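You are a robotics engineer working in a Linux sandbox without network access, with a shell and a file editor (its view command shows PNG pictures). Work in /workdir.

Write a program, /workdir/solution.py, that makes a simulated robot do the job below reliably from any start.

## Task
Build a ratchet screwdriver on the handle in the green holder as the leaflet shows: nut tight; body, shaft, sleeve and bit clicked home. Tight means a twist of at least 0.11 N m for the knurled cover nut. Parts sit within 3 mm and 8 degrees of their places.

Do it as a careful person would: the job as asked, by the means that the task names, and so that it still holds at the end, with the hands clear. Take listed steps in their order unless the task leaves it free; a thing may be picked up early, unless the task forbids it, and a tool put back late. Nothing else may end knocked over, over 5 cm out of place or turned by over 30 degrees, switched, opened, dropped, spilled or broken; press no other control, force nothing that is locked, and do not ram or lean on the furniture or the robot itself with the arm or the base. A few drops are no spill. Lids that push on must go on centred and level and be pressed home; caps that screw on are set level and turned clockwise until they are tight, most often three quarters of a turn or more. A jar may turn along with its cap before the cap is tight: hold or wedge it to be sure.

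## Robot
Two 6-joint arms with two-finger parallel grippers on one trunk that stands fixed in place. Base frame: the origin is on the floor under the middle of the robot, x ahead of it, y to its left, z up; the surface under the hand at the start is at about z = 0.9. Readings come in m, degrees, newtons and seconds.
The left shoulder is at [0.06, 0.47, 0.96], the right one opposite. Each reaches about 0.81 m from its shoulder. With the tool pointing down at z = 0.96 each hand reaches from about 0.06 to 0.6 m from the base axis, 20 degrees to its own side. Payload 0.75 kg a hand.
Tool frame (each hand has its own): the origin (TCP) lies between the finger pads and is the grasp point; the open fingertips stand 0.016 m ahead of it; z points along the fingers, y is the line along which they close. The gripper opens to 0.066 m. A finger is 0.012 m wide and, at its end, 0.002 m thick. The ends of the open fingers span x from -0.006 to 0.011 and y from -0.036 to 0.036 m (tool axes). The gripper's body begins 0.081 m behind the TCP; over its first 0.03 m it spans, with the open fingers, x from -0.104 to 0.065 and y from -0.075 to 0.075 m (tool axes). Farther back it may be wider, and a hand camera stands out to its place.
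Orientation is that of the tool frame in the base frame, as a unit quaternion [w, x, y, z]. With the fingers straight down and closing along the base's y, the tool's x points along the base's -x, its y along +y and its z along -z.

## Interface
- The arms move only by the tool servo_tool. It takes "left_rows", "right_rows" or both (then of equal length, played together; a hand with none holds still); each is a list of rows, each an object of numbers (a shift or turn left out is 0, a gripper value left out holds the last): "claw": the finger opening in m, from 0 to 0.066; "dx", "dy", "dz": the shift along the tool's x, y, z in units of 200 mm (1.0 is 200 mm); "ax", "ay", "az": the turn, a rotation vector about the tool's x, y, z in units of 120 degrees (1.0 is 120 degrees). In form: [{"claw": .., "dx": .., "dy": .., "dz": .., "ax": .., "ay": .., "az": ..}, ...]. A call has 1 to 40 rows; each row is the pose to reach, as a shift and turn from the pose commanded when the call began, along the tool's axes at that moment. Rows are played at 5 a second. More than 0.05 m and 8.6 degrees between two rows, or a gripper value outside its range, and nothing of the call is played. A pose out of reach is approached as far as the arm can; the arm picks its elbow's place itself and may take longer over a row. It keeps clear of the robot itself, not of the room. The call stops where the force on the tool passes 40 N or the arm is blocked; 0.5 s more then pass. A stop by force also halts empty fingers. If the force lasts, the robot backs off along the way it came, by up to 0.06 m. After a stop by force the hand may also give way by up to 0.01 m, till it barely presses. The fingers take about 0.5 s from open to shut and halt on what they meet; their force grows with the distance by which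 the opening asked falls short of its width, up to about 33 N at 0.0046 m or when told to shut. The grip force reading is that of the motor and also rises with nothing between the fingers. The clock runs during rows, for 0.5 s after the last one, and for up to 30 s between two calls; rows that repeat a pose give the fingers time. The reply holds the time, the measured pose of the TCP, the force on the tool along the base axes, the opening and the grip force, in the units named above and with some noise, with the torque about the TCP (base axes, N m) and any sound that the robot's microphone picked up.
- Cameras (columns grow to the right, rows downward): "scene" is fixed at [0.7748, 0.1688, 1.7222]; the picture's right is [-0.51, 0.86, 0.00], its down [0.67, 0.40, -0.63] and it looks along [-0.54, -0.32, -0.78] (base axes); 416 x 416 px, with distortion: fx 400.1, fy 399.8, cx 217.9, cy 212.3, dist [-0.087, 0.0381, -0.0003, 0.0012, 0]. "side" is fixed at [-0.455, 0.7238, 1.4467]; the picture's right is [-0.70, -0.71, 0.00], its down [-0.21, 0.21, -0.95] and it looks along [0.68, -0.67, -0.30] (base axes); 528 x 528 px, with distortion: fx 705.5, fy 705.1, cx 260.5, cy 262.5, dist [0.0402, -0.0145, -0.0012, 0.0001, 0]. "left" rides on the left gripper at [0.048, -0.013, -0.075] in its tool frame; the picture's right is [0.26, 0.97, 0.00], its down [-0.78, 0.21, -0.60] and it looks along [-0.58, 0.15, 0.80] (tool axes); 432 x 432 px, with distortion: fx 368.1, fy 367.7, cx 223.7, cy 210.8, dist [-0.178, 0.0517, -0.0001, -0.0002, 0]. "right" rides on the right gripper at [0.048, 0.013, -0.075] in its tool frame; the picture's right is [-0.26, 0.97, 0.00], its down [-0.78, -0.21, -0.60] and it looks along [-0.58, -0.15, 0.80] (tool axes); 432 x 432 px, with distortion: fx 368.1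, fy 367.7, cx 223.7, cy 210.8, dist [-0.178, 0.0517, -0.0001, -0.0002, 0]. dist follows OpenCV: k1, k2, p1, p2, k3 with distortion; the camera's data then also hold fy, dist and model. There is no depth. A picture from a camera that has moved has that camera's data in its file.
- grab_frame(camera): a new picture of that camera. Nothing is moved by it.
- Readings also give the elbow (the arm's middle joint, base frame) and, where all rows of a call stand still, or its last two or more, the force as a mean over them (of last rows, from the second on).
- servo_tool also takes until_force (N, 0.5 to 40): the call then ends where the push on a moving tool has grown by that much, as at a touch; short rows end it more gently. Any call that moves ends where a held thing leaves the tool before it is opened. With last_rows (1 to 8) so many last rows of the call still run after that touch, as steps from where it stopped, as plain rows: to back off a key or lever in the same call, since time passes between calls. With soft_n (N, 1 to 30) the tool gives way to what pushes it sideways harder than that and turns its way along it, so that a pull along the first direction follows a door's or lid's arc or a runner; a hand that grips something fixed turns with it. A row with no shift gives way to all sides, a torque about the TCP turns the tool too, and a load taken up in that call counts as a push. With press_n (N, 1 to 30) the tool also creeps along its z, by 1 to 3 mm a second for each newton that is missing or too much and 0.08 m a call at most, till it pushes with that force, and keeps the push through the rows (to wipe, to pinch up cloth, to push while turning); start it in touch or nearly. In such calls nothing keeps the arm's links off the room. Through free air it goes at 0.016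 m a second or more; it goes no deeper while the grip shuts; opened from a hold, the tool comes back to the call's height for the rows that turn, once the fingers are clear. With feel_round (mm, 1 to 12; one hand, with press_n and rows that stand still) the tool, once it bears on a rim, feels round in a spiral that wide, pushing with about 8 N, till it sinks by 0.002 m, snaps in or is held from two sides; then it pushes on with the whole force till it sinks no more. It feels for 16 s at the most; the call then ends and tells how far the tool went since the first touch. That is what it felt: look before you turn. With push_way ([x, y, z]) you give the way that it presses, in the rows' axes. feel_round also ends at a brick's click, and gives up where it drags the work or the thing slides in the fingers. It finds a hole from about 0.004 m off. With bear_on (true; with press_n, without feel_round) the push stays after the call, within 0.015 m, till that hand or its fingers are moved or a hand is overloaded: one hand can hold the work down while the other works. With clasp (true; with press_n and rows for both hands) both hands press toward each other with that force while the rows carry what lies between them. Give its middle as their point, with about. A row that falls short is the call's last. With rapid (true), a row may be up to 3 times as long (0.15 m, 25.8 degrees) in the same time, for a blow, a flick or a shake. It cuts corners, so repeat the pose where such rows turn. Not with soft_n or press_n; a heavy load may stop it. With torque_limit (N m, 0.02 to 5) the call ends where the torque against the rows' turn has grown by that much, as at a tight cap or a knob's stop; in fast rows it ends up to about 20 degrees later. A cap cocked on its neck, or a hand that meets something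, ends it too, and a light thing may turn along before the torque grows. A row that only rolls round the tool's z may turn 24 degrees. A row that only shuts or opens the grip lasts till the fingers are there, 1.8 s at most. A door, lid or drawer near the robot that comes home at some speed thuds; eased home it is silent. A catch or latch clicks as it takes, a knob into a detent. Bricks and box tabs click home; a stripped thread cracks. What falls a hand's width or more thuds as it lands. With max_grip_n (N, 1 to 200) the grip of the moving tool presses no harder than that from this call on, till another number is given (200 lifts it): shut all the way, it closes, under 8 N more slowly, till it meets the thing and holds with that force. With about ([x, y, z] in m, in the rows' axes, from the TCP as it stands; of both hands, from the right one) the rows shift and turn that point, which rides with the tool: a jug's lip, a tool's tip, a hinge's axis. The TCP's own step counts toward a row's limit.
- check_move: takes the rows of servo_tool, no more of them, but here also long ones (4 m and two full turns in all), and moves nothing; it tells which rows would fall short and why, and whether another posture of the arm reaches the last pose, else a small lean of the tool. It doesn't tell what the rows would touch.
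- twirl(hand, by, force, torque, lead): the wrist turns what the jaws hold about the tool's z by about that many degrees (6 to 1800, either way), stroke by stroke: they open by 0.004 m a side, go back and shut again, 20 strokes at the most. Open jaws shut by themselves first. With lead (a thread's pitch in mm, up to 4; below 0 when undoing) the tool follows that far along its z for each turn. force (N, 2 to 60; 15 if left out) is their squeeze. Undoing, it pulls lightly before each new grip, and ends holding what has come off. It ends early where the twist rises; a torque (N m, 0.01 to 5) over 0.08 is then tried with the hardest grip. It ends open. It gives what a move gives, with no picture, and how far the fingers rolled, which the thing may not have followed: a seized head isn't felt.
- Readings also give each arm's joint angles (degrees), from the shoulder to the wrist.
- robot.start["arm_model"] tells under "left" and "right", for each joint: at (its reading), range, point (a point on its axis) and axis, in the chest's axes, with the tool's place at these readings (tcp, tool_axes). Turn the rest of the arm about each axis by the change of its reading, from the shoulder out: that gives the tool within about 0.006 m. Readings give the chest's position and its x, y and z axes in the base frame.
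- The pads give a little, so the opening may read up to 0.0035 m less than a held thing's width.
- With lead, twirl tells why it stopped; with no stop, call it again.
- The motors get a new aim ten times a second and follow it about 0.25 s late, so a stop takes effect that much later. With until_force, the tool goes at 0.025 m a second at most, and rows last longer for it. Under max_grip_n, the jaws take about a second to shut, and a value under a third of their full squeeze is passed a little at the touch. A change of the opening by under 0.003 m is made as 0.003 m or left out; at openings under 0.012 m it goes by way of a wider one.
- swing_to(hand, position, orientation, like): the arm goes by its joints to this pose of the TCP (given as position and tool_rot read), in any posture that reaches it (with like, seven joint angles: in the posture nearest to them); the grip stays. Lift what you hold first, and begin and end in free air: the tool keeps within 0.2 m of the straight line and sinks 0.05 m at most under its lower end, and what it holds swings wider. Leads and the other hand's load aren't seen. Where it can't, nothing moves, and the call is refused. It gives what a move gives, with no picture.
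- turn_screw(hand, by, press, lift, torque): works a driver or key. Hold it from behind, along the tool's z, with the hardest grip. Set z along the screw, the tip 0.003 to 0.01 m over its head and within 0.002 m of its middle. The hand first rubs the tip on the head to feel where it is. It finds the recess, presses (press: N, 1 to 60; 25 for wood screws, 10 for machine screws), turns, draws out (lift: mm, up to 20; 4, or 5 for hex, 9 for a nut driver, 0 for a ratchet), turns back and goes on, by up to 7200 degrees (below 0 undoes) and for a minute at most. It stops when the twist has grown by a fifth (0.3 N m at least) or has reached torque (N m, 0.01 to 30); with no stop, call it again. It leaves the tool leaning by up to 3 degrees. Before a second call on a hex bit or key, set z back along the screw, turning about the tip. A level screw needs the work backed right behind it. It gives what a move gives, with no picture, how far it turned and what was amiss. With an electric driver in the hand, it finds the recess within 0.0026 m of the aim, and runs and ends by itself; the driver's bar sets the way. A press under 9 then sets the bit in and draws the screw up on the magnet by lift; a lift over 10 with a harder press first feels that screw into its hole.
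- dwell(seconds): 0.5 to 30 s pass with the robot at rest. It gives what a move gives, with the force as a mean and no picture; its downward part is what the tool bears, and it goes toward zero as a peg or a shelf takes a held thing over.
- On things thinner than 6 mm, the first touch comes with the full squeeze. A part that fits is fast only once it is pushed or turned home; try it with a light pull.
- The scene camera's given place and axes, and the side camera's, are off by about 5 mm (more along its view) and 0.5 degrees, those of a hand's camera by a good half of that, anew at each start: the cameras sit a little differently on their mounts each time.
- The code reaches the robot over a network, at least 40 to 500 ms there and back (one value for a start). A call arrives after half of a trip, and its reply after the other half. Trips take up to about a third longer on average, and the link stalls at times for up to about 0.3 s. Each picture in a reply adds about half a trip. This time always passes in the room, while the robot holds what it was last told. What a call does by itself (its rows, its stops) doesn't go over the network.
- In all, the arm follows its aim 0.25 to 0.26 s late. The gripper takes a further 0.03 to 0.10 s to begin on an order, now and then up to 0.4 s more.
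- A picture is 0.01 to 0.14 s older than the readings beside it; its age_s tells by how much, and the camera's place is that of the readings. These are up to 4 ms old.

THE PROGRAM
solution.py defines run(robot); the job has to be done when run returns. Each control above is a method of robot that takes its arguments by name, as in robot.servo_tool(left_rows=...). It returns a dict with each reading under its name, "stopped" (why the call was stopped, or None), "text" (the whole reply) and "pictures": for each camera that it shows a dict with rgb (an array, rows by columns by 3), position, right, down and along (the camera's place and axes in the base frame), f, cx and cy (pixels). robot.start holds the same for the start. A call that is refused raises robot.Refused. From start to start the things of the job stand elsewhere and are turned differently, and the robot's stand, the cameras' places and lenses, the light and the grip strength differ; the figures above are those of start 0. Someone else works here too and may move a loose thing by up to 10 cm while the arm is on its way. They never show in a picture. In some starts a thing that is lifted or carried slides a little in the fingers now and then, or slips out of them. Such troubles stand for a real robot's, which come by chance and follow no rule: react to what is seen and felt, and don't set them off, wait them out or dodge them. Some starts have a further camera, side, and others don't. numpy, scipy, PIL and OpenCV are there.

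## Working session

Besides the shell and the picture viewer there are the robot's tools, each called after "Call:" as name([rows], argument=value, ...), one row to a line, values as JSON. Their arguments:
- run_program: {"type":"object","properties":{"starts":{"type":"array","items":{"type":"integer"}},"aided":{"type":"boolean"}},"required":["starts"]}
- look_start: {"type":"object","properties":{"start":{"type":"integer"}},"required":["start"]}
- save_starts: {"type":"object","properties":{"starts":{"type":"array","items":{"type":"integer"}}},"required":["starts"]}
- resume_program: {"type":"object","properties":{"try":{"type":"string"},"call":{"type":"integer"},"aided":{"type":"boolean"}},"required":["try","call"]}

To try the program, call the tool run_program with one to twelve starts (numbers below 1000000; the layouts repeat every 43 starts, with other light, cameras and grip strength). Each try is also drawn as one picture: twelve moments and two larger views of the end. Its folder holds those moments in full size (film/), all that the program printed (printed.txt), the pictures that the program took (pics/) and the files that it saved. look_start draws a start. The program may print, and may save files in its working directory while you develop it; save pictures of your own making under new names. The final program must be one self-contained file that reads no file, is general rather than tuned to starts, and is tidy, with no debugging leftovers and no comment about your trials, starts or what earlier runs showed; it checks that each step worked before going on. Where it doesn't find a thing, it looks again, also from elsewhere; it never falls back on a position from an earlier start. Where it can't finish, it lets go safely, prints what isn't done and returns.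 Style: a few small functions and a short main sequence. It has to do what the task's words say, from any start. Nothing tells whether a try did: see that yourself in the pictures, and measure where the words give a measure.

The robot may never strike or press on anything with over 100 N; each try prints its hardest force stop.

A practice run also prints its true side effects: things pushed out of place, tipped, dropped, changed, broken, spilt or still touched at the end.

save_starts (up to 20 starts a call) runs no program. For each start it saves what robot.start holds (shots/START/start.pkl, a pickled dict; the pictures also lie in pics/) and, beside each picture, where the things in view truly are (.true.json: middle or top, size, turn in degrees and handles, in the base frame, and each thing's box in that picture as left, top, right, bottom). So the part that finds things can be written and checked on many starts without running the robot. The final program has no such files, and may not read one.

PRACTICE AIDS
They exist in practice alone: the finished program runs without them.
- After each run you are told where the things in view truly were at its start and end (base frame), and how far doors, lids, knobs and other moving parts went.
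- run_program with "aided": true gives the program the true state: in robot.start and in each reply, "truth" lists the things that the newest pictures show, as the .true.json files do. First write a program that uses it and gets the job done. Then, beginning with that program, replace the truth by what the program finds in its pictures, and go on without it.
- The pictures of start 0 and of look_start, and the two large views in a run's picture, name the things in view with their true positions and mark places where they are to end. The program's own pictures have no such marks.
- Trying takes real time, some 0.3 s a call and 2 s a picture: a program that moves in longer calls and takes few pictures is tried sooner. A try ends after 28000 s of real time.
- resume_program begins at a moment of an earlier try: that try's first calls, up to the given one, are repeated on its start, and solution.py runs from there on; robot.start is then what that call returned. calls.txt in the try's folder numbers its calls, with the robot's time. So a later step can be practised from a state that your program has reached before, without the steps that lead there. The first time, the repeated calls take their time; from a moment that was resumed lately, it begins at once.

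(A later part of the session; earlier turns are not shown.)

Call:
run_program(starts=[76,46,47,49,51,54,55,58,59,60,61,62], aided=true)

```text
start 76: the program ran to its end; ended at 1222 s after 568 calls; force stops 0; side effects: none; picture: runs/047_start76/film.png
truly, at the start (base frame, m): small bronze bush middle [0.403, 0.299, 0.931], turned -86.0 degrees; steel pawl middle [0.407, 0.254, 0.929], turned -86.0 degrees; steel pawl middle [0.41, 0.209, 0.929], turned -86.0 degrees; ratchet gear middle [0.469, 0.233, 0.932], turned -86.0 degrees; fluted selector collar middle [0.476, 0.136, 0.932], turned -86.0 degrees; rod magnet middle [0.414, 0.164, 0.928], turned -86.0 degrees; ratchet body middle [0.464, 0.293, 0.927], turned -86.0 degrees; knurled cover nut middle [0.48, 0.078, 0.934], turned -86.0 degrees; screwdriver shaft middle [0.472, 0.183, 0.95], turned -86.0 degrees; bit holder sleeve middle [0.417, 0.119, 0.94], turned -86.0 degrees; new cross-head bit middle [0.381, -0.011, 0.903], turned -86.0 degrees; deep nineteen millimetre socket middle [0.424, -0.481, 0.938], turned -99.0 degrees; short twelve millimetre socket middle [0.363, -0.539, 0.919], turned -96.0 degrees; short nineteen millimetre socket middle [0.363, -0.6, 0.919], turned -94.0 degrees; short twenty-two millimetre socket middle [0.435, -0.538, 0.919], turned -98.0 degrees; beige parts board middle [0.442, 0.191, 0.912], turned -86.0 degrees
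truly, at the end (base frame, m): small bronze bush middle [0.425, -0.071, 1.025], turned -104.0 degrees; steel pawl middle [0.425, -0.062, 1.033], turned 89.0 degrees; steel pawl middle [0.426, -0.082, 1.033], turned 91.0 degrees; ratchet gear middle [0.426, -0.072, 1.038], turned -81.0 degrees; fluted selector collar middle [0.425, -0.072, 1.026], turned -90.0 degrees; rod magnet middle [0.414, 0.164, 0.928], turned -86.0 degrees; ratchet body middle [0.425, -0.072, 1.017], turned -90.0 degrees; knurled cover nut middle [0.492, -0.092, 0.909], turned -105.0 degrees; screwdriver shaft middle [0.472, 0.183, 0.95], turned -86.0 degrees; bit holder sleeve middle [0.417, 0.119, 0.94], turned -86.0 degrees; new cross-head bit middle [0.381, -0.011, 0.903], turned -86.0 degrees; deep nineteen millimetre socket middle [0.424, -0.481, 0.938], turned -99.0 degrees; short twelve millimetre socket middle [0.363, -0.539, 0.919], turned -96.0 degrees; short nineteen millimetre socket middle [0.363, -0.6, 0.919], turned -94.0 degrees; short twenty-two millimetre socket middle [0.435, -0.538, 0.919], turned -98.0 degrees; deep twenty-four millimetre socket middle [0.499, -0.481, 0.938], turned -79.0 degrees
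stopped in row 9 (left hand): the held thing left the tool; the commanded pose is now the measured one
stopped in row 1 (right hand): the held thing left the tool; the commanded pose is now the measured one
the arm is held back
the arm is held back
the arm is held back
the arm is held back
the arm is held back
the arm is held back
the arm is held back
Not done: nut, shaft, magnet, sleeve, bit

start 46: the program ran to its end; ended at 1557 s after 739 calls; force stops 0; side effects: none; picture: runs/047_start46/film.png
truly, at the start (base frame, m): small bronze bush middle [0.332, 0.205, 0.931], turned -90.0 degrees; steel pawl middle [0.332, 0.16, 0.929], turned -90.0 degrees; steel pawl middle [0.332, 0.115, 0.929], turned -90.0 degrees; ratchet gear middle [0.392, 0.136, 0.932], turned -90.0 degrees; fluted selector collar middle [0.392, 0.038, 0.932], turned -90.0 degrees; rod magnet middle [0.332, 0.07, 0.928], turned -90.0 degrees; ratchet body middle [0.392, 0.196, 0.927], turned -90.0 degrees; knurled cover nut middle [0.392, -0.02, 0.934], turned -90.0 degrees; screwdriver shaft middle [0.392, 0.086, 0.95], turned -90.0 degrees; bit holder sleeve middle [0.332, 0.025, 0.94], turned -90.0 degrees; new cross-head bit middle [0.356, -0.079, 0.903], turned -97.0 degrees; deep nineteen millimetre socket middle [0.374, -0.581, 0.938], turned -99.0 degrees; beige parts board middle [0.362, 0.095, 0.912], turned -90.0 degrees; deep twenty-four millimetre socket middle [0.449, -0.581, 0.938], turned -79.0 degrees; short twelve millimetre socket middle [0.313, -0.639, 0.919], turned -96.0 degrees; short twenty-two millimetre socket middle [0.385, -0.638, 0.919], turned -98.0 degrees
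truly, at the end (base frame, m): small bronze bush middle [0.373, -0.17, 1.025], turned -150.0 degrees; steel pawl middle [0.373, -0.16, 1.033], turned 90.0 degrees; steel pawl middle [0.373, -0.18, 1.033], turned 90.0 degrees; ratchet gear middle [0.373, -0.17, 1.038], turned -92.0 degrees; fluted selector collar middle [0.373, -0.17, 1.026], turned -91.0 degrees; rod magnet middle [0.373, -0.17, 1.113], turned -125.0 degrees; ratchet body middle [0.373, -0.17, 1.017], turned -90.0 degrees; knurled cover nut middle [0.373, -0.17, 1.042], turned -107.0 degrees; screwdriver shaft middle [0.373, -0.17, 1.078], turned -92.0 degrees; bit holder sleeve middle [0.372, -0.17, 1.118], turned -92.0 degrees; new cross-head bit middle [0.372, -0.17, 1.132], turned 87.0 degrees; deep nineteen millimetre socket middle [0.374, -0.581, 0.938], turned -99.0 degrees; short twelve millimetre socket middle [0.313, -0.639, 0.919], turned -96.0 degrees; deep twenty-four millimetre socket middle [0.449, -0.581, 0.938], turned -79.0 degrees; short twenty-two millimetre socket middle [0.385, -0.638, 0.919], turned -98.0 degrees; deep seventeen millimetre socket middle [0.452, -0.639, 0.938], turned -78.0 degrees

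start 47: the program ran to its end; ended at 1713 s after 812 calls; force stops 0; side effects: none; picture: runs/047_start47/film.png
truly, at the start (base frame, m): small bronze bush middle [0.333, 0.174, 0.931], turned -81.0 degrees; steel pawl middle [0.341, 0.13, 0.929], turned -81.0 degrees; steel pawl middle [0.348, 0.085, 0.929], turned -81.0 degrees; ratchet gear middle [0.404, 0.115, 0.932], turned -81.0 degrees; fluted selector collar middle [0.42, 0.018, 0.932], turned -81.0 degrees; rod magnet middle [0.355, 0.041, 0.928], turned -81.0 degrees; ratchet body middle [0.394, 0.174, 0.927], turned -81.0 degrees; knurled cover nut middle [0.429, -0.039, 0.934], turned -81.0 degrees; screwdriver shaft middle [0.412, 0.065, 0.95], turned -81.0 degrees; bit holder sleeve middle [0.363, -0.004, 0.94], turned -81.0 degrees; new cross-head bit middle [0.322, -0.124, 0.903], turned 84.0 degrees; beige parts board middle [0.381, 0.07, 0.912], turned -81.0 degrees; deep nineteen millimetre socket middle [0.374, -0.631, 0.938], turned -99.0 degrees; deep twenty-four millimetre socket middle [0.449, -0.631, 0.938], turned -79.0 degrees; short twelve millimetre socket middle [0.313, -0.689, 0.919], turned -96.0 degrees; bare screwdriver handle middle [0.373, -0.22, 0.962], turned -90.0 degrees
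truly, at the end (base frame, m): small bronze bush middle [0.373, -0.22, 1.025], turned -91.0 degrees; steel pawl middle [0.373, -0.21, 1.033], turned 89.0 degrees; steel pawl middle [0.373, -0.23, 1.033], turned 89.0 degrees; ratchet gear middle [0.373, -0.22, 1.038], turned -160.0 degrees; fluted selector collar middle [0.373, -0.22, 1.026], turned -92.0 degrees; rod magnet middle [0.373, -0.22, 1.113], turned -100.0 degrees; ratchet body middle [0.373, -0.22, 1.017], turned -91.0 degrees; knurled cover nut middle [0.373, -0.22, 1.042], turned -92.0 degrees; screwdriver shaft middle [0.373, -0.22, 1.078], turned -100.0 degrees; bit holder sleeve middle [0.373, -0.22, 1.118], turned -101.0 degrees; new cross-head bit middle [0.373, -0.22, 1.133], turned 73.0 degrees; deep nineteen millimetre socket middle [0.374, -0.631, 0.938], turned -99.0 degrees; bare screwdriver handle middle [0.373, -0.22, 0.962], turned -91.0 degrees; deep twenty-four millimetre socket middle [0.449, -0.631, 0.938], turned -79.0 degrees; short twelve millimetre socket middle [0.313, -0.689, 0.919], turned -96.0 degrees; short twenty-two millimetre socket middle [0.385, -0.688, 0.919], turned -98.0 degrees

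start 49: the program ran to its end; ended at 2118 s after 851 calls; force stops 0; side effects: none; picture: runs/047_start49/film.png
truly, at the start (base frame, m): small bronze bush middle [0.4, 0.18, 0.931], turned -94.0 degrees; steel pawl middle [0.397, 0.135, 0.929], turned -94.0 degrees; steel pawl middle [0.394, 0.09, 0.929], turned -94.0 degrees; ratchet gear middle [0.455, 0.105, 0.932], turned -94.0 degrees; fluted selector collar middle [0.448, 0.008, 0.932], turned -94.0 degrees; rod magnet middle [0.39, 0.045, 0.928], turned -94.0 degrees; ratchet body middle [0.459, 0.165, 0.927], turned -94.0 degrees; knurled cover nut middle [0.444, -0.05, 0.934], turned -94.0 degrees; screwdriver shaft middle [0.451, 0.055, 0.95], turned -94.0 degrees; bit holder sleeve middle [0.387, 0.0, 0.94], turned -94.0 degrees; new cross-head bit middle [0.514, -0.12, 0.903], turned 6.0 degrees; bare screwdriver handle middle [0.423, -0.22, 0.962], turned -90.0 degrees; beige parts board middle [0.422, 0.068, 0.912], turned -94.0 degrees; screwdriver leaflet middle [0.637, -0.268, 1.033], turned -90.0 degrees
truly, at the end (base frame, m): small bronze bush middle [0.423, -0.22, 1.025], turned -83.0 degrees; steel pawl middle [0.423, -0.21, 1.033], turned 90.0 degrees; steel pawl middle [0.423, -0.23, 1.033], turned 90.0 degrees; ratchet gear middle [0.423, -0.22, 1.038], turned -150.0 degrees; fluted selector collar middle [0.423, -0.22, 1.026], turned -88.0 degrees; rod magnet middle [0.423, -0.22, 1.113], turned -129.0 degrees; ratchet body middle [0.423, -0.22, 1.017], turned -90.0 degrees; knurled cover nut middle [0.423, -0.22, 1.042], turned -120.0 degrees; screwdriver shaft middle [0.423, -0.22, 1.078], turned -89.0 degrees; bit holder sleeve middle [0.423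, -0.22, 1.118], turned -89.0 degrees; new cross-head bit middle [0.423, -0.22, 1.132], turned 32.0 degrees; deep nineteen millimetre socket middle [0.424, -0.631, 0.938], turned -99.0 degrees; bare screwdriver handle middle [0.423, -0.22, 0.962], turned -90.0 degrees; short twelve millimetre socket middle [0.363, -0.689, 0.919], turned -96.0 degrees; deep twenty-four millimetre socket middle [0.499, -0.631, 0.938], turned -79.0 degrees; short twenty-two millimetre socket middle [0.435, -0.688, 0.919], turned -98.0 degrees
the bit is not where it was
the bit is not where it was
the bit is not where it was put

start 51: the program ran to its end; ended at 2375 s after 989 calls; force stops 0; side effects: none; picture: runs/047_start51/film.png
truly, at the start (base frame, m): small bronze bush middle [0.41, 0.228, 0.931], turned -87.0 degrees; steel pawl middle [0.412, 0.183, 0.929], turned -87.0 degrees; steel pawl middle [0.415, 0.138, 0.929], turned -87.0 degrees; ratchet gear middle [0.474, 0.162, 0.932], turned -87.0 degrees; fluted selector collar middle [0.479, 0.064, 0.932], turned -87.0 degrees; rod magnet middle [0.418, 0.093, 0.928], turned -87.0 degrees; ratchet body middle [0.47, 0.222, 0.927], turned -87.0 degrees; knurled cover nut middle [0.483, 0.006, 0.934], turned -87.0 degrees; screwdriver shaft middle [0.477, 0.112, 0.95], turned -87.0 degrees; bit holder sleeve middle [0.42, 0.049, 0.94], turned -87.0 degrees; new cross-head bit middle [0.409, -0.1, 0.903], turned 61.0 degrees; deep nineteen millimetre socket middle [0.424, -0.581, 0.938], turned -99.0 degrees; beige parts board middle [0.446, 0.12, 0.912], turned -87.0 degrees; short twelve millimetre socket middle [0.363, -0.639, 0.919], turned -96.0 degrees; deep twenty-four millimetre socket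 middle [0.499, -0.581, 0.938], turned -79.0 degrees; short nineteen millimetre socket middle [0.363, -0.7, 0.919], turned -94.0 degrees
truly, at the end (base frame, m): steel pawl middle [0.423, -0.179, 1.033], turned 90.0 degrees; ratchet gear middle [0.423, -0.17, 1.038], turned -91.0 degrees; fluted selector collar middle [0.423, -0.17, 1.026], turned -87.0 degrees; ratchet body middle [0.423, -0.17, 1.017], turned -90.0 degrees; knurled cover nut middle [0.423, -0.17, 1.042], turned -107.0 degrees; screwdriver shaft middle [0.423, -0.17, 1.078], turned -92.0 degrees; bit holder sleeve middle [0.423, -0.17, 1.118], turned -92.0 degrees; new cross-head bit middle [0.423, -0.17, 1.132], turned 89.0 degrees; deep nineteen millimetre socket middle [0.424, -0.581, 0.938], turned -99.0 degrees; short twelve millimetre socket middle [0.363, -0.639, 0.919], turned -96.0 degrees; deep twenty-four millimetre socket middle [0.499, -0.581, 0.938], turned -79.0 degrees; short twenty-two millimetre socket middle [0.435, -0.638, 0.919], turned -98.0 degrees; short nineteen millimetre socket middle [0.363, -0.7, 0.919], turned -94.0 degrees; bare screwdriver handle middle [0.423, -0.17, 0.962], turned -90.0 degrees; deep seventeen millimetre socket middle [0.502, -0.639, 0.938], turned -78.0 degrees; short ten millimetre socket middle [0.433, -0.7, 0.919], turned -74.0 degrees
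the bush is not where it was

start 54: the program ran to its end; ended at 2886 s after 1377 calls; force stops 0; side effects: none; picture: runs/047_start54/film.png
truly, at the start (base frame, m): small bronze bush middle [0.39, 0.162, 0.931], turned -90.0 degrees; steel pawl middle [0.39, 0.117, 0.929], turned -90.0 degrees; steel pawl middle [0.39, 0.072, 0.929], turned -90.0 degrees; ratchet gear middle [0.45, 0.092, 0.932], turned -90.0 degrees; fluted selector collar middle [0.449, -0.006, 0.932], turned -90.0 degrees; rod magnet middle [0.39, 0.027, 0.928], turned -90.0 degrees; ratchet body middle [0.45, 0.152, 0.927], turned -90.0 degrees; knurled cover nut middle [0.449, -0.064, 0.934], turned -90.0 degrees; screwdriver shaft middle [0.45, 0.042, 0.95], turned -90.0 degrees; bit holder sleeve middle [0.389, -0.018, 0.94], turned -90.0 degrees; new cross-head bit middle [0.466, -0.156, 0.903], turned 138.0 degrees; bare screwdriver handle middle [0.423, -0.22, 0.962], turned -90.0 degrees; beige parts board middle [0.42, 0.052, 0.912], turned -90.0 degrees; screwdriver leaflet middle [0.622, -0.247, 1.033], turned -91.0 degrees
truly, at the end (base frame, m): small bronze bush middle [0.423, -0.22, 1.025], turned -62.0 degrees; steel pawl middle [0.423, -0.21, 1.033], turned 89.0 degrees; steel pawl middle [0.422, -0.23, 1.033], turned 89.0 degrees; ratchet gear middle [0.423, -0.22, 1.038], turned -146.0 degrees; fluted selector collar middle [0.423, -0.22, 1.026], turned -91.0 degrees; rod magnet middle [0.422, -0.22, 1.113], turned -120.0 degrees; ratchet body middle [0.423, -0.22, 1.017], turned -91.0 degrees; knurled cover nut middle [0.423, -0.22, 1.042], turned -152.0 degrees; screwdriver shaft middle [0.423, -0.22, 1.078], turned -86.0 degrees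; bit holder sleeve middle [0.422, -0.22, 1.118], turned -85.0 degrees; new cross-head bit middle [0.422, -0.22, 1.132], turned 92.0 degrees; deep nineteen millimetre socket middle [0.424, -0.631, 0.938], turned -99.0 degrees; bare screwdriver handle middle [0.423, -0.22, 0.962], turned -91.0 degrees; short twelve millimetre socket middle [0.363, -0.689, 0.919], turned -96.0 degrees; deep twenty-four millimetre socket middle [0.499, -0.631, 0.938], turned -79.0 degrees; short twenty-two millimetre socket middle [0.435, -0.688, 0.919], turned -98.0 degrees
the pawl 1 does not go in
the pawl 2 does not go in

start 55: the program ran to its end; ended at 1179 s after 359 calls; force stops 0; side effects: none; picture: runs/047_start55/film.png
truly, at the start (base frame, m): small bronze bush middle [0.407, 0.189, 0.931], turned -102.0 degrees; steel pawl middle [0.397, 0.145, 0.929], turned -102.0 degrees; steel pawl middle [0.388, 0.101, 0.929], turned -102.0 degrees; ratchet gear middle [0.451, 0.108, 0.932], turned -102.0 degrees; fluted selector collar middle [0.43, 0.012, 0.932], turned -102.0 degrees; rod magnet middle [0.379, 0.057, 0.928], turned -102.0 degrees; ratchet body middle [0.464, 0.167, 0.927], turned -102.0 degrees; knurled cover nut middle [0.418, -0.044, 0.934], turned -102.0 degrees; screwdriver shaft middle [0.44, 0.059, 0.95], turned -102.0 degrees; bit holder sleeve middle [0.369, 0.013, 0.94], turned -102.0 degrees; new cross-head bit middle [0.346, -0.105, 0.903], turned -152.0 degrees; deep nineteen millimetre socket middle [0.424, -0.631, 0.938], turned -99.0 degrees; beige parts board middle [0.413, 0.075, 0.912], turned -102.0 degrees; short twelve millimetre socket middle [0.363, -0.689, 0.919], turned -96.0 degrees; bare screwdriver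 handle middle [0.423, -0.22, 0.962], turned -90.0 degrees; deep twenty-four millimetre socket middle [0.499, -0.631, 0.938], turned -79.0 degrees
truly, at the end (base frame, m): small bronze bush middle [0.422, -0.22, 1.041], turned -139.0 degrees; steel pawl middle [0.397, 0.145, 0.929], turned -102.0 degrees; steel pawl middle [0.388, 0.101, 0.929], turned -102.0 degrees; ratchet gear middle [0.451, 0.108, 0.932], turned -102.0 degrees; fluted selector collar middle [0.43, 0.012, 0.932], turned -102.0 degrees; rod magnet middle [0.379, 0.057, 0.928], turned -102.0 degrees; ratchet body middle [0.423, -0.22, 1.017], turned -90.0 degrees; knurled cover nut middle [0.418, -0.044, 0.934], turned -102.0 degrees; screwdriver shaft middle [0.44, 0.059, 0.95], turned -102.0 degrees; bit holder sleeve middle [0.369, 0.013, 0.94], turned -102.0 degrees; new cross-head bit middle [0.346, -0.105, 0.903], turned -152.0 degrees; deep nineteen millimetre socket middle [0.424, -0.631, 0.938], turned -99.0 degrees; bare screwdriver handle middle [0.423, -0.22, 0.962], turned -90.0 degrees; short twelve millimetre socket middle [0.363, -0.689, 0.919], turned -96.0 degrees; deep twenty-four millimetre socket middle [0.499, -0.631, 0.938], turned -79.0 degrees; short twenty-two millimetre socket middle [0.435, -0.688, 0.919], turned -98.0 degrees
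the bush is not where it was
the hands find no way to take the bush to its place
the hands find no way to take the bush to its place
the hands find no way to take the bush to its place
the hands find no way to take the bush to its place
the fingers have missed the bush
the bush is not where it was
the fingers have missed the bush
Not done: bush, pawl 1, pawl 2, gear, collar, nut, shaft, magnet, sleeve, bit

start 58: the program ran to its end; ended at 1558 s after 725 calls; force stops 0; side effects: none; picture: runs/047_start58/film.png
truly, at the start (base frame, m): small bronze bush middle [0.376, 0.145, 0.931], turned -80.0 degrees; steel pawl middle [0.384, 0.1, 0.929], turned -80.0 degrees; steel pawl middle [0.392, 0.056, 0.929], turned -80.0 degrees; ratchet gear middle [0.448, 0.087, 0.932], turned -80.0 degrees; fluted selector collar middle [0.465, -0.01, 0.932], turned -80.0 degrees; rod magnet middle [0.4, 0.012, 0.928], turned -80.0 degrees; ratchet body middle [0.437, 0.146, 0.927], turned -80.0 degrees; knurled cover nut middle [0.476, -0.067, 0.934], turned -80.0 degrees; screwdriver shaft middle [0.457, 0.038, 0.95], turned -80.0 degrees; bit holder sleeve middle [0.409, -0.032, 0.94], turned -80.0 degrees; new cross-head bit middle [0.504, -0.166, 0.903], turned -87.0 degrees; bare screwdriver handle middle [0.423, -0.22, 0.962], turned -90.0 degrees; beige parts board middle [0.425, 0.042, 0.912], turned -80.0 degrees; screwdriver leaflet middle [0.631, -0.276, 1.033], turned -89.0 degrees
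truly, at the end (base frame, m): small bronze bush middle [0.423, -0.22, 1.025], turned -152.0 degrees; steel pawl middle [0.423, -0.21, 1.033], turned 89.0 degrees; steel pawl middle [0.422, -0.23, 1.033], turned -91.0 degrees; ratchet gear middle [0.423, -0.22, 1.038], turned -151.0 degrees; fluted selector collar middle [0.422, -0.22, 1.026], turned -92.0 degrees; rod magnet middle [0.422, -0.22, 1.113], turned -90.0 degrees; ratchet body middle [0.423, -0.22, 1.017], turned -91.0 degrees; knurled cover nut middle [0.423, -0.22, 1.042], turned -91.0 degrees; screwdriver shaft middle [0.423, -0.22, 1.078], turned -91.0 degrees; bit holder sleeve middle [0.422, -0.22, 1.118], turned -92.0 degrees; new cross-head bit middle [0.423, -0.22, 1.132], turned 31.0 degrees; deep nineteen millimetre socket middle [0.424, -0.631, 0.938], turned -99.0 degrees; bare screwdriver handle middle [0.423, -0.22, 0.962], turned -91.0 degrees; short twelve millimetre socket middle [0.363, -0.689, 0.919], turned -96.0 degrees; deep twenty-four millimetre socket middle [0.499, -0.631, 0.938], turned -79.0 degrees; short twenty-two millimetre socket middle [0.435, -0.688, 0.919], turned -98.0 degrees

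start 59: the program ran to its end; ended at 1952 s after 867 calls; force stops 0; side effects: none; picture: runs/047_start59/film.png
truly, at the start (base frame, m): small bronze bush middle [0.394, 0.226, 0.931], turned -91.0 degrees; steel pawl middle [0.394, 0.181, 0.929], turned -91.0 degrees; steel pawl middle [0.393, 0.136, 0.929], turned -91.0 degrees; ratchet gear middle [0.453, 0.155, 0.932], turned -91.0 degrees; fluted selector collar middle [0.452, 0.057, 0.932], turned -91.0 degrees; rod magnet middle [0.392, 0.091, 0.928], turned -91.0 degrees; ratchet body middle [0.454, 0.215, 0.927], turned -91.0 degrees; knurled cover nut middle [0.451, -0.001, 0.934], turned -91.0 degrees; screwdriver shaft middle [0.453, 0.105, 0.95], turned -91.0 degrees; bit holder sleeve middle [0.392, 0.046, 0.94], turned -91.0 degrees; new cross-head bit middle [0.367, -0.098, 0.903], turned -14.0 degrees; deep nineteen millimetre socket middle [0.424, -0.581, 0.938], turned -99.0 degrees; beige parts board middle [0.423, 0.115, 0.912], turned -91.0 degrees; short twelve millimetre socket middle [0.363, -0.639, 0.919], turned -96.0 degrees; deep twenty-four millimetre socket middle [0.499, -0.581, 0.938], turned -79.0 degrees; short twenty-two millimetre socket middle [0.435, -0.638, 0.919], turned -98.0 degrees
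truly, at the end (base frame, m): small bronze bush middle [0.423, -0.17, 1.025], turned -152.0 degrees; steel pawl middle [0.423, -0.161, 1.033], turned 88.0 degrees; steel pawl middle [0.422, -0.18, 1.033], turned 89.0 degrees; ratchet gear middle [0.423, -0.17, 1.038], turned -151.0 degrees; fluted selector collar middle [0.423, -0.17, 1.026], turned -92.0 degrees; rod magnet middle [0.423, -0.17, 1.113], turned -118.0 degrees; ratchet body middle [0.423, -0.17, 1.017], turned -91.0 degrees; knurled cover nut middle [0.423, -0.17, 1.042], turned -92.0 degrees; screwdriver shaft middle [0.423, -0.17, 1.078], turned -151.0 degrees; bit holder sleeve middle [0.423, -0.17, 1.118], turned -92.0 degrees; new cross-head bit middle [0.423, -0.17, 1.132], turned 90.0 degrees; deep nineteen millimetre socket middle [0.424, -0.581, 0.938], turned -99.0 degrees; short twelve millimetre socket middle [0.363, -0.639, 0.919], turned -96.0 degrees; deep twenty-four millimetre socket middle [0.499, -0.581, 0.938], turned -79.0 degrees; short twenty-two millimetre socket middle [0.435, -0.638, 0.919], turned -98.0 degrees; short nineteen millimetre socket middle [0.363, -0.7, 0.919], turned -94.0 degrees

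start 60: the program ran to its end; ended at 1973 s after 914 calls; force stops 0; side effects: none; picture: runs/047_start60/film.png
truly, at the start (base frame, m): small bronze bush middle [0.366, 0.242, 0.931], turned -100.0 degrees; steel pawl middle [0.358, 0.198, 0.929], turned -100.0 degrees; steel pawl middle [0.35, 0.153, 0.929], turned -100.0 degrees; ratchet gear middle [0.413, 0.162, 0.932], turned -100.0 degrees; fluted selector collar middle [0.396, 0.066, 0.932], turned -100.0 degrees; rod magnet middle [0.342, 0.109, 0.928], turned -100.0 degrees; ratchet body middle [0.424, 0.221, 0.927], turned -100.0 degrees; knurled cover nut middle [0.385, 0.009, 0.934], turned -100.0 degrees; screwdriver shaft middle [0.404, 0.113, 0.95], turned -100.0 degrees; bit holder sleeve middle [0.335, 0.065, 0.94], turned -100.0 degrees; new cross-head bit middle [0.261, -0.003, 0.903], turned -83.0 degrees; deep nineteen millimetre socket middle [0.374, -0.581, 0.938], turned -99.0 degrees; beige parts board middle [0.376, 0.128, 0.912], turned -100.0 degrees; deep twenty-four millimetre socket middle [0.449, -0.581, 0.938], turned -79.0 degrees; short twelve millimetre socket middle [0.313, -0.639, 0.919], turned -96.0 degrees; short twenty-two millimetre socket middle [0.385, -0.638, 0.919], turned -98.0 degrees
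truly, at the end (base frame, m): small bronze bush middle [0.373, -0.17, 1.025], turned 178.0 degrees; steel pawl middle [0.373, -0.16, 1.033], turned 88.0 degrees; steel pawl middle [0.373, -0.18, 1.033], turned 88.0 degrees; ratchet gear middle [0.373, -0.17, 1.038], turned -151.0 degrees; fluted selector collar middle [0.373, -0.17, 1.026], turned -91.0 degrees; rod magnet middle [0.373, -0.17, 1.113], turned -116.0 degrees; ratchet body middle [0.373, -0.17, 1.017], turned -92.0 degrees; knurled cover nut middle [0.373, -0.17, 1.042], turned 175.0 degrees; screwdriver shaft middle [0.373, -0.17, 1.078], turned -149.0 degrees; bit holder sleeve middle [0.373, -0.17, 1.118], turned -150.0 degrees; new cross-head bit middle [0.373, -0.17, 1.132], turned 92.0 degrees; deep nineteen millimetre socket middle [0.374, -0.581, 0.938], turned -99.0 degrees; short twelve millimetre socket middle [0.313, -0.639, 0.919], turned -96.0 degrees; deep twenty-four millimetre socket middle [0.449, -0.581, 0.938], turned -79.0 degrees; short twenty-two millimetre socket middle [0.385, -0.638, 0.919], turned -98.0 degrees; deep seventeen millimetre socket middle [0.452, -0.639, 0.938], turned -78.0 degrees

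start 61: the program crashed; ended at 112 s after 31 calls; force stops 0; side effects: none; picture: runs/047_start61/film.png
truly, at the start (base frame, m): small bronze bush middle [0.412, 0.176, 0.931], turned -91.0 degrees; steel pawl middle [0.411, 0.131, 0.929], turned -91.0 degrees; steel pawl middle [0.41, 0.086, 0.929], turned -91.0 degrees; ratchet gear middle [0.47, 0.105, 0.932], turned -91.0 degrees; fluted selector collar middle [0.468, 0.007, 0.932], turned -91.0 degrees; ratchet body middle [0.471, 0.165, 0.927], turned -91.0 degrees; knurled cover nut middle [0.467, -0.051, 0.934], turned -91.0 degrees; screwdriver shaft middle [0.469, 0.055, 0.95], turned -91.0 degrees; bit holder sleeve middle [0.408, -0.003, 0.94], turned -91.0 degrees; new cross-head bit middle [0.356, -0.122, 0.903], turned 75.0 degrees; deep nineteen millimetre socket middle [0.424, -0.631, 0.938], turned -99.0 degrees; beige parts board middle [0.439, 0.066, 0.912], turned -91.0 degrees; short twelve millimetre socket middle [0.363, -0.689, 0.919], turned -96.0 degrees; deep twenty-four millimetre socket middle [0.499, -0.631, 0.938], turned -79.0 degrees; bare screwdriver handle middle [0.423, -0.22, 0.962], turned -90.0 degrees; short twenty-two millimetre socket middle [0.435, -0.688, 0.919], turned -98.0 degrees
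truly, at the end (base frame, m): small bronze bush middle [0.412, 0.176, 0.931], turned -91.0 degrees; steel pawl middle [0.411, 0.131, 0.929], turned -91.0 degrees; steel pawl middle [0.41, 0.086, 0.929], turned -91.0 degrees; ratchet gear middle [0.47, 0.105, 0.932], turned -91.0 degrees; fluted selector collar middle [0.468, 0.007, 0.932], turned -91.0 degrees; rod magnet middle [0.409, 0.041, 0.928], turned -91.0 degrees; ratchet body middle [0.471, 0.165, 0.927], turned -91.0 degrees; knurled cover nut middle [0.467, -0.051, 0.934], turned -91.0 degrees; screwdriver shaft middle [0.469, 0.055, 0.95], turned -91.0 degrees; bit holder sleeve middle [0.408, -0.003, 0.94], turned -91.0 degrees; new cross-head bit middle [0.356, -0.122, 0.903], turned 75.0 degrees; bare screwdriver handle middle [0.423, -0.22, 0.962], turned -90.0 degrees; beige parts board middle [0.439, 0.066, 0.912], turned -91.0 degrees; screwdriver leaflet middle [0.594, -0.329, 1.033], turned -95.0 degrees
solution.py:1727: RuntimeWarning: invalid value encountered in arccos
  lean = lambda t: round(np.arccos(-t[2, 2]) / DEG * np.sign(-t[2, 0]))
Traceback (most recent call last):
  File "solution.py", line 1698, in <lambda>
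    f = globals()[name]; globals()[name] = lambda *a, **k: g(f, *a, **k)
                                                           ~^^^^^^^^^^^^
  File "solution.py", line 1783, in _
    try: f(Counted(robot))
         ~^^^^^^^^^^^^^^^^
  File "solution.py", line 1651, in run
    persist(bench, fetch_early, left[-1])
    ~~~~~~~^^^^^^^^^^^^^^^^^^^^^^^^^^^^^^
  File "solution.py", line 1603, in persist
    return job(bench, *arguments)
  File "solution.py", line 1633, in fetch_early
    late = next_move(later, part).cost
           ~~~~~~~~~^^^^^^^^^^^^^
  File "solution.py", line 1698, in <lambda>
    f = globals()[name]; globals()[name] = lambda *a, **k: g(f, *a, **k)
                                                           ~^^^^^^^^^^^^
  File "solution.py", line 1728, in _
    if m.hand: log(' plan', part.name, m.hand.side, 'cost %.0f' % m.cost, 'lean', lean(part.pose() @ m.pick), lean(m.target @ m.hold), 'w%.0f' % m.width, 'to', getattr(m.place.parent, 'name', 'table'), 'up' * bool(upright(m.target)), m.target[:3, 3].round(3).tolist(), q(part.pose() @ m.pick), q(m.target @ m.hold), '%.0fs' % (time.time() - t0))
                                                                                  ~~~~^^^^^^^^^^^^^^^^^^^^^^
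  File "solution.py", line 1727, in <lambda>
    lean = lambda t: round(np.arccos(-t[2, 2]) / DEG * np.sign(-t[2, 0]))
                     ~~~~~^^^^^^^^^^^^^^^^^^^^^^^^^^^^^^^^^^^^^^^^^^^^^^^
ValueError: cannot convert float NaN to integer

start 62: the program ran to its end; ended at 1769 s after 741 calls; force stops 0; side effects: none; picture: runs/047_start62/film.png
truly, at the start (base frame, m): small bronze bush middle [0.384, 0.183, 0.931], turned -90.0 degrees; steel pawl middle [0.383, 0.138, 0.929], turned -90.0 degrees; steel pawl middle [0.383, 0.093, 0.929], turned -90.0 degrees; ratchet gear middle [0.443, 0.113, 0.932], turned -90.0 degrees; fluted selector collar middle [0.443, 0.015, 0.932], turned -90.0 degrees; rod magnet middle [0.383, 0.048, 0.928], turned -90.0 degrees; ratchet body middle [0.444, 0.173, 0.927], turned -90.0 degrees; knurled cover nut middle [0.443, -0.043, 0.934], turned -90.0 degrees; screwdriver shaft middle [0.443, 0.063, 0.95], turned -90.0 degrees; bit holder sleeve middle [0.383, 0.003, 0.94], turned -90.0 degrees; new cross-head bit middle [0.318, -0.09, 0.903], turned 108.0 degrees; bare screwdriver handle middle [0.423, -0.22, 0.962], turned -90.0 degrees; beige parts board middle [0.413, 0.073, 0.912], turned -90.0 degrees; screwdriver leaflet middle [0.573, -0.324, 1.033], turned -96.0 degrees
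truly, at the end (base frame, m): small bronze bush middle [0.423, -0.22, 1.025], turned -126.0 degrees; steel pawl middle [0.423, -0.21, 1.033], turned 88.0 degrees; steel pawl middle [0.422, -0.23, 1.033], turned 88.0 degrees; ratchet gear middle [0.423, -0.221, 1.038], turned -92.0 degrees; fluted selector collar middle [0.423, -0.22, 1.026], turned -92.0 degrees; ratchet body middle [0.423, -0.22, 1.017], turned -91.0 degrees; knurled cover nut middle [0.423, -0.22, 1.042], turned -93.0 degrees; screwdriver shaft middle [0.423, -0.221, 1.078], turned -92.0 degrees; bit holder sleeve middle [0.423, -0.221, 1.118], turned -92.0 degrees; new cross-head bit middle [0.423, -0.221, 1.132], turned 28.0 degrees; deep nineteen millimetre socket middle [0.424, -0.631, 0.938], turned -99.0 degrees; bare screwdriver handle middle [0.423, -0.22, 0.962], turned -91.0 degrees; short twelve millimetre socket middle [0.363, -0.689, 0.919], turned -96.0 degrees; screwdriver leaflet middle [0.573, -0.324, 1.033], turned -96.0 degrees; deep twenty-four millimetre socket middle [0.499, -0.631, 0.938], turned -79.0 degrees; short twenty-two millimetre socket middle [0.435, -0.688, 0.919], turned -98.0 degrees
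```

```bash
cd /workdir; awk '/MOUNT nut/{f=1} f' runs/047_start76/log.txt | grep -v "sight" | cut -c1-200 | head -75
```

```text
MOUNT nut call 452 clock 987.1 real 1130
 plan nut left cost 78 lean 20 20 w39 to table up [0.337, 0.005, 0.9] [-43, 32, 67, 0, 61, -1] [-58, 27, 81, -3, 52, 8] 9s
   look 111 l d2.0 [0.2 -4.4 0.6 -0.3 0.3 -0.3] 0.69  nut:0.65 [0.0 -0.0 0.0 -0.1 -0.2 0.0] T [0.48, 0.078] y-86 t0 z0.925
   look 112 l d1.0 [-0.3 0.3 -0.0 0.0 0.1 -0.0] 0.72  nut:0.70 [-0.0 0.0 -0.0 0.1 -0.1 0.0] T [0.48, 0.078] y-86 t0 z0.925
   look 113 l d0.7 [-0.1 0.1 -0.1 0.0 0.0 -0.0] 0.68  nut:0.67 [0.2 0.0 0.0 0.0 -0.0 0.0] T [0.48, 0.078] y-86 t0 z0.925
  picked F[2.1, -2.6, 0.4] w37.9
   route nut 3 [ 0.  0. 25.] [ 0.  0. 40.] 1s
   look 114 l d2.3 [-1.1 -0.2 0.1 -0.3 0.7 -0.1] 0.74 board:-1.00 nut:0.77 [0.6 0.1 0.0 0.3 0.2 0.2] T [0.335, 0.002] y-108 t2 z0.922
   look 115 l d0.8 [0.2 -0.1 -0.0 -0.0 0.1 -0.1] 0.71 board:-1.00 nut:0.77 [-0.0 0.0 0.1 0.0 -0.1 0.0] T [0.335, 0.001] y-108 t1 z0.91
  release [1.1 -0.9 -1.6 0.2 0.5 -0.1] F[-1.9, 2.4, -0.1] w37.8
 plan nut right cost 18 lean 25 25 w39 to body up [0.421, -0.065, 1.033] [61, 25, 84, -3, 45, 7] [49, 20, 68, -2, 68, 4] 2s
   look 116 r d6.0 [-0.1 -0.6 -0.2 -0.1 -0.1 0.3] 0.76  nut:0.74 [-0.5 0.5 0.1 -0.3 0.2 -0.0] T [0.336, 0.0] y-108 t0 z0.9
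   look 117 r d0.7 [0.1 -0.2 -0.0 0.1 0.0 -0.1] 0.74  nut:0.70 [-0.0 0.1 0.0 0.1 -0.1 0.0] T [0.336, 0.0] y-108 t0 z0.9
   look 118 r d0.8 [0.0 -0.0 0.2 0.0 0.1 0.0] 0.71  nut:0.72 [0.1 0.0 -0.0 0.1 0.0 -0.0] T [0.336, 0.0] y-108 t0 z0.9
  picked F[-0.8, -0.6, -2.6] w38.1
   route nut 3 [  0.   0. 159.] [0. 0. 0.] 5s
   look 119 r d3.5 [1.6 -0.7 -0.5 0.0 -0.8 0.6] 0.42/0.63 body:0.61 nut:0.73 [2.6 -0.1 6.6 0.1 0.0 -0.7] T [0.41, -0.058] y-117 t1 z1.052
   look 120 r d0.8 [0.2 0.1 0.2 0.1 0.0 -0.0] 0.63 body:0.60 nut:0.71 [-0.0 -0.0 0.0 0.0 -0.0 -0.0] T [0.41, -0.059] y-119 t4 z1.053
     enter [-14.4 14.7 3.1 1.4 0.6 1.2] F[-17.3, 9.0, 4.3] w37.9 23 None
   route nut 3 [ 0.  0. 14.] [0. 0. 0.] 0s
   look 121 r d0.7 [3.1 0.3 -1.0 0.4 -0.8 0.3] 0.44/0.60 body:0.59 nut:0.72 [2.0 1.8 1.6 -4.1 6.0 8.7] T [0.412, -0.061] y-118 t13 z1.052
   look 122 r d0.5 [0.1 0.0 -0.0 0.0 0.0 0.0] 0.64 body:0.59 nut:0.73 [-0.0 0.0 0.0 -0.0 -0.0 0.0] T [0.412, -0.061] y-118 t13 z1.052
    among 73 [-0.0 0.0 0.0 -0.1 -0.0 0.0] yaw -35
   look 123 r d0.5 [0.1 -0.0 0.0 -0.0 0.0 -0.0] 0.64 body:0.60 nut:0.73 [-0.0 -0.0 0.0 0.0 0.0 -0.0] T [0.412, -0.061] y-118 t13 z1.052
    among 73 72 74 [0.0 -0.0 -0.0 0.0 0.0 -0.0] yaw -35
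     < 534 stopped in row 1 (right hand): the held thing left the tool; the commanded pose is now the measured one heard: thud
    SEND right from [50. 20. 61. -0. 74.  4.] now [45. 20. 61. -5. 73.  3.] [45. 20.  0. 61. -5. 73.  3.] n 5
        [46. 16. 65. -7. 69.  1.] [ 0.446 -0.098  1.107]
        [ 46.  14.  69. -10.  64.  -1.] [ 0.451 -0.104  1.105]
        [ 46.  14.  69. -10.  64.  -1.] [ 0.451 -0.104  1.105]
        [ 46.  14.  69. -10.  64.  -1.] [ 0.451 -0.104  1.105]
        [46. 15. 69. -9. 64. -1.] [ 0.454 -0.103  1.097]
        [46. 15. 69. -9. 64. -1.] [ 0.454 -0.103  1.097]
!! stopped in row 1 (right hand): the held thing left the tool; the commanded pose is now the measured one call 534
 recover ['nut', None] [0.0, 44.8]
MOUNT nut call 538 clock 1159.9 real 1278
 find nut
    SEND right from [45. 23. 51. -5. 81.  3.] now [ 24.  19.  98.  33.  51. -84.] [ 24.  19.   0.  98.  33.  51. -84.] n 28
        [41. 22. 51. -8. 81.  2.] [ 0.487 -0.138  1.131]
        [ 36.  18.  54.   1.  82. -17.] [ 0.48  -0.159  1.135]
        [ 31.  16.  60.  11.  81. -35.] [ 0.475 -0.176  1.131]
        [ 26.  13.  66.  21.  80. -54.] [ 0.468 -0.193  1.126]
        [ 23.  10.  78.  27.  73. -69.] [ 0.464 -0.202  1.086]
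        [ 23.  14.  90.  31.  62. -78.] [ 0.463 -0.199  0.994]
        [ 24.  19.  98.  34.  51. -85.] [ 0.46  -0.199  0.921]
        [ 24.  17.  97.  33.  51. -84.] [ 0.463 -0.2    0.931]
!! the arm is held back call 539
 recover [None, None] [65.9, 44.8]
MOUNT nut call 542 clock 1171.0 real 1283
 find nut
    SEND right from [ 23.  16.  95.  31.  56. -80.] now [ 24.  18.  99.  33.  50. -83.] [ 24.  18.   0.  99.  33.  50. -83.] n 9
        [ 20.  15.  94.  27.  56. -81.] [ 0.481 -0.238  0.956]
        [ 21.  14.  95.  29.  55. -80.] [ 0.473 -0.224  0.963]
        [ 23.  14.  96.  30.  54. -80.] [ 0.466 -0.211  0.963]
        [ 24.  14.  97.  32.  53. -79.] [ 0.46  -0.198  0.963]
        [ 24.  17.  98.  33.  51. -82.] [ 0.46  -0.2    0.934]
        [ 24.  18.  99.  34.  50. -83.] [ 0.459 -0.199  0.921]
        [ 24.  18.  99.  34.  50. -83.] [ 0.459 -0.199  0.921]
        [ 24.  18.  99.  34.  50. -83.] [ 0.459 -0.199  0.921]
        [ 24.  17.  99.  33.  50. -83.] [ 0.461 -0.199  0.932]
        [ 24.  17.  99.  33.  50. -83.] [ 0.461 -0.199  0.932]
!! the arm is held back call 543
 recover [None, None] [65.9, 44.8]
MOUNT nut call 546 clock 1178.2 real 1287
 find nut
    SEND right from [ 24.  16.  96.  30.  55. -79.] now [ 24.  17. 100.  33.  48. -81.] [ 24.  17.   0. 100.  33.  48. -81.] n 9
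        [ 20.  15.  95.  27.  55. -79.] [ 0.48  -0.237  0.956]
        [ 22.  13.  97.  29.  53. -79.] [ 0.471 -0.223  0.963]
        [ 23.  13.  97.  30.  52. -78.] [ 0.464 -0.21   0.963]
        [ 25.  13.  98.  32.  51. -78.] [ 0.458 -0.197  0.963]
        [ 24.  16.  99.  33.  50. -80.] [ 0.458 -0.199  0.933]
        [ 25.  17. 100.  34.  48. -81.] [ 0.457 -0.198  0.922]
        [ 25.  17. 100.  34.  48. -81.] [ 0.457 -0.198  0.922]
        [ 25.  17. 100.  34.  48. -81.] [ 0.457 -0.198  0.922]
        [ 25.  16. 100.  33.  48. -81.] [ 0.459 -0.198  0.932]
```

```bash
cd /workdir; awk '/MOUNT bush/{f=1} f' runs/047_start55/log.txt | grep -v "sight" | cut -c1-200 | head -48
```

```text
MOUNT bush call 110 clock 282.9 real 347
 plan bush left cost 82 lean 20 20 w14 to table up [0.375, -0.011, 0.925] [-39, 7, 105, -1, 48, 2] [-55, 33, 66, -6, 62, 17] 37s
   look 37 l d6.0 [0.7 -2.2 1.5 0.1 -0.2 0.0] 0.78  bush:0.73 [0.0 -0.1 -0.0 0.3 0.1 0.0] T [0.407, 0.189] y-102 t0 z0.925
   look 38 l d0.8 [0.0 0.1 -0.1 0.0 -0.0 0.0] 0.77  bush:0.76 [-0.0 0.1 -0.0 0.1 0.0 -0.0] T [0.407, 0.189] y-102 t0 z0.925
   look 39 l d0.7 [0.1 -0.2 -0.2 0.0 0.0 0.0] 0.79  bush:0.78 [0.0 -0.0 -0.0 0.0 0.1 0.0] T [0.407, 0.189] y-102 t0 z0.925
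  picked F[-0.1, -0.2, -2.3] w13.3
   route bush 3 [ 0.  0. 37.] [ 0.  0. 25.] 2s
   look 40 l d4.0 [2.2 -2.9 -0.3 -0.2 -0.6 -0.0] 0.70 board:0.86 bush:0.87 [0.1 0.0 0.0 0.2 -0.4 0.1] T [0.378, -0.01] y-131 t0 z0.942
   look 41 l d0.6 [-0.1 0.5 -0.2 0.2 0.0 -0.1] 0.70 board:0.73 bush:0.83 [0.1 0.0 -0.1 0.0 0.2 0.0] T [0.376, -0.007] y-131 t1 z0.932
  release [1.0 -0.8 -0.2 0.7 0.1 -0.2] F[-2.7, 6.5, 1.0] w13.3
 plan bush right cost 21 lean 20 20 w14 to body up [0.425, -0.219, 1.019] [54, 28, 73, 4, 59, -12] [33, 3, 92, 5, 65, -15] 3s
   look 42 r d6.0 [1.1 0.7 0.2 0.0 -0.1 0.0] 0.61  bush:0.64 [-0.1 0.4 -0.1 -0.4 -0.1 -0.0] T [0.378, -0.01] y-131 t0 z0.925
   look 43 r d0.7 [0.6 -0.1 0.1 -0.1 0.1 0.0] 0.64  bush:0.64 [0.1 0.1 -0.0 -0.1 0.1 -0.0] T [0.378, -0.01] y-131 t0 z0.925
   look 44 r d0.6 [0.2 0.1 -0.0 -0.0 0.0 -0.1] 0.65  bush:0.69 [-0.0 -0.0 0.0 -0.1 0.1 -0.0] T [0.378, -0.01] y-131 t0 z0.925
  picked F[3.4, 4.7, 0.1] w13.3
   route bush 3 [  0.   0. 123.] [0. 0. 0.] 3s
   look 45 r d3.6 [0.3 1.3 0.0 -0.0 -0.4 0.0] 0.64/0.65 body:0.63 bush:0.67 [-0.2 -0.0 0.0 -0.2 0.0 -0.1] T [0.423, -0.219] y-149 t1 z1.053
   look 46 r d0.6 [0.1 0.7 -0.2 0.2 0.0 -0.0] 0.65/0.65 body:0.64 bush:0.69 [0.1 -0.0 -0.1 0.0 0.4 -0.1] T [0.423, -0.219] y-149 t1 z1.046
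     enter [1.3 0.5 0.1 -0.3 -0.5 -0.1] F[-0.8, 0.0, 1.9] w13.3 12 None
     sink [0.5 1.0 0.0 0.6 -0.7 0.0] F[2.2, 0.4, 5.3] w13.4 3 False
   look 47 r d0.8 [0.6 0.1 0.1 0.0 0.1 -0.1] 0.61/0.63 body:0.67 bush:0.48 [-1.2 -0.1 -0.0 -0.3 -3.8 -0.4] T [0.424, -0.219] y-148 t18 z1.035
  release [0.5 1.2 16.6 3.9 -4.0 0.2] F[2.2, 0.4, 5.3] w13.4
   look 48 r d0.8 [0.3 0.3 -0.1 -0.0 0.1 0.1] 0.61/0.63  bush:0.19 [-0.1 -0.0 -3.0 -0.0 -0.0 0.0] T [0.422, -0.22] y-139 t25 z1.033
!! the bush is not where it was call 170
 recover [None, None] [20.4, 20.2]
MOUNT bush call 173 clock 435.4 real 500
 find bush
   look 49 r d0.5 [-0.0 -0.0 -0.0 0.0 0.0 0.0] 0.59/0.59  bush:0.29 [0.3 -0.1 0.6 0.3 -0.5 -0.0] T [0.422, -0.22] y-139 t25 z1.033
    among 21 28 27 20 23 23 23 22 [0.8 -0.1 21.6 0.6 -0.6 -0.0] yaw -59
   look 50 r d0.5 [0.0 -0.0 -0.0 0.0 0.0 -0.0] 0.59/0.60 holder:0.74 bush:0.31 [0.0 -0.0 0.1 0.1 -0.2 -0.0] T [0.422, -0.22] y-139 t25 z1.033
    among 31 [0.1 -0.0 0.3 0.1 -0.3 -0.0] yaw -59
   look 51 l d6.0 [-1.8 -0.9 -0.1 -0.3 0.1 -0.1] 0.60/0.60 board:0.89 bush:0.04 [-0.3 -1.1 -0.0 0.0 0.0 -0.0] T [0.422, -0.22] y-139 t25 z1.033
   look 52 l d0.5 [0.0 -0.0 -0.0 -0.0 -0.0 0.0] 0.60/0.60 board:0.89 bush:0.04 [-0.0 0.0 -0.0 0.0 0.0 0.0] T [0.422, -0.22] y-139 t25 z1.033
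    among 4 [-0.0 0.1 -0.0 0.0 0.0 0.0] yaw -11
   look 53 r d6.0 [2.3 1.2 -0.6 -0.0 -0.3 0.2] 0.61  board:0.89 T 
  glance bush 0.74 [0.436, -0.071, 0.932] T [0.422, -0.22] y-139 t25 z1.033
   look 62 r d4.0 [1.4 1.0 0.5 -0.1 -0.1 0.1] 0.61  board:0.89 T [0.413, 0.075] y-102 t0 z0.9
  glance bush 0.00 False T [0.422, -0.22] y-139 t25 z1.033
   look 71 r d4.0 [-2.3 -0.1 -1.2 0.3 -0.2 -0.3] 0.69  board:0.80 T [0.413, 0.075] y-102 t0 z0.9
  glance bush 0.61 [0.45, -0.17, 0.907] T [0.422, -0.22] y-139 t25 z1.033
   look 79 r d3.4 [0.1 0.3 -1.3 -0.7 -0.3 0.2] 0.60  board:-1.00 T [0.413, 0.075] y-102 t0 z0.9
  glance bush 0.00 False T [0.422, -0.22] y-139 t25 z1.033
   look 82 r d4.0 [1.1 0.7 -0.1 -0.3 -0.3 -0.1] 0.77  board:-1.00 T 
  glance bush 0.00 False T [0.422, -0.22] y-139 t25 z1.033
   look 87 r d4.0 [-0.6 -0.7 0.3 -0.1 0.2 -0.1] 0.65  board:0.89 T [0.413, 0.075] y-102 t0 z0.9
  glance bush 0.76 [0.3, 0.038, 0.907] T [0.422, -0.22] y-139 t25 z1.033
   look 96 l d6.0 [1.6 -3.3 -0.8 0.2 -0.0 0.0] 0.69  board:0.85 T [0.413, 0.075] y-102 t0 z0.9
  glance bush 0.00 False T [0.422, -0.22] y-139 t25 z1.033
```

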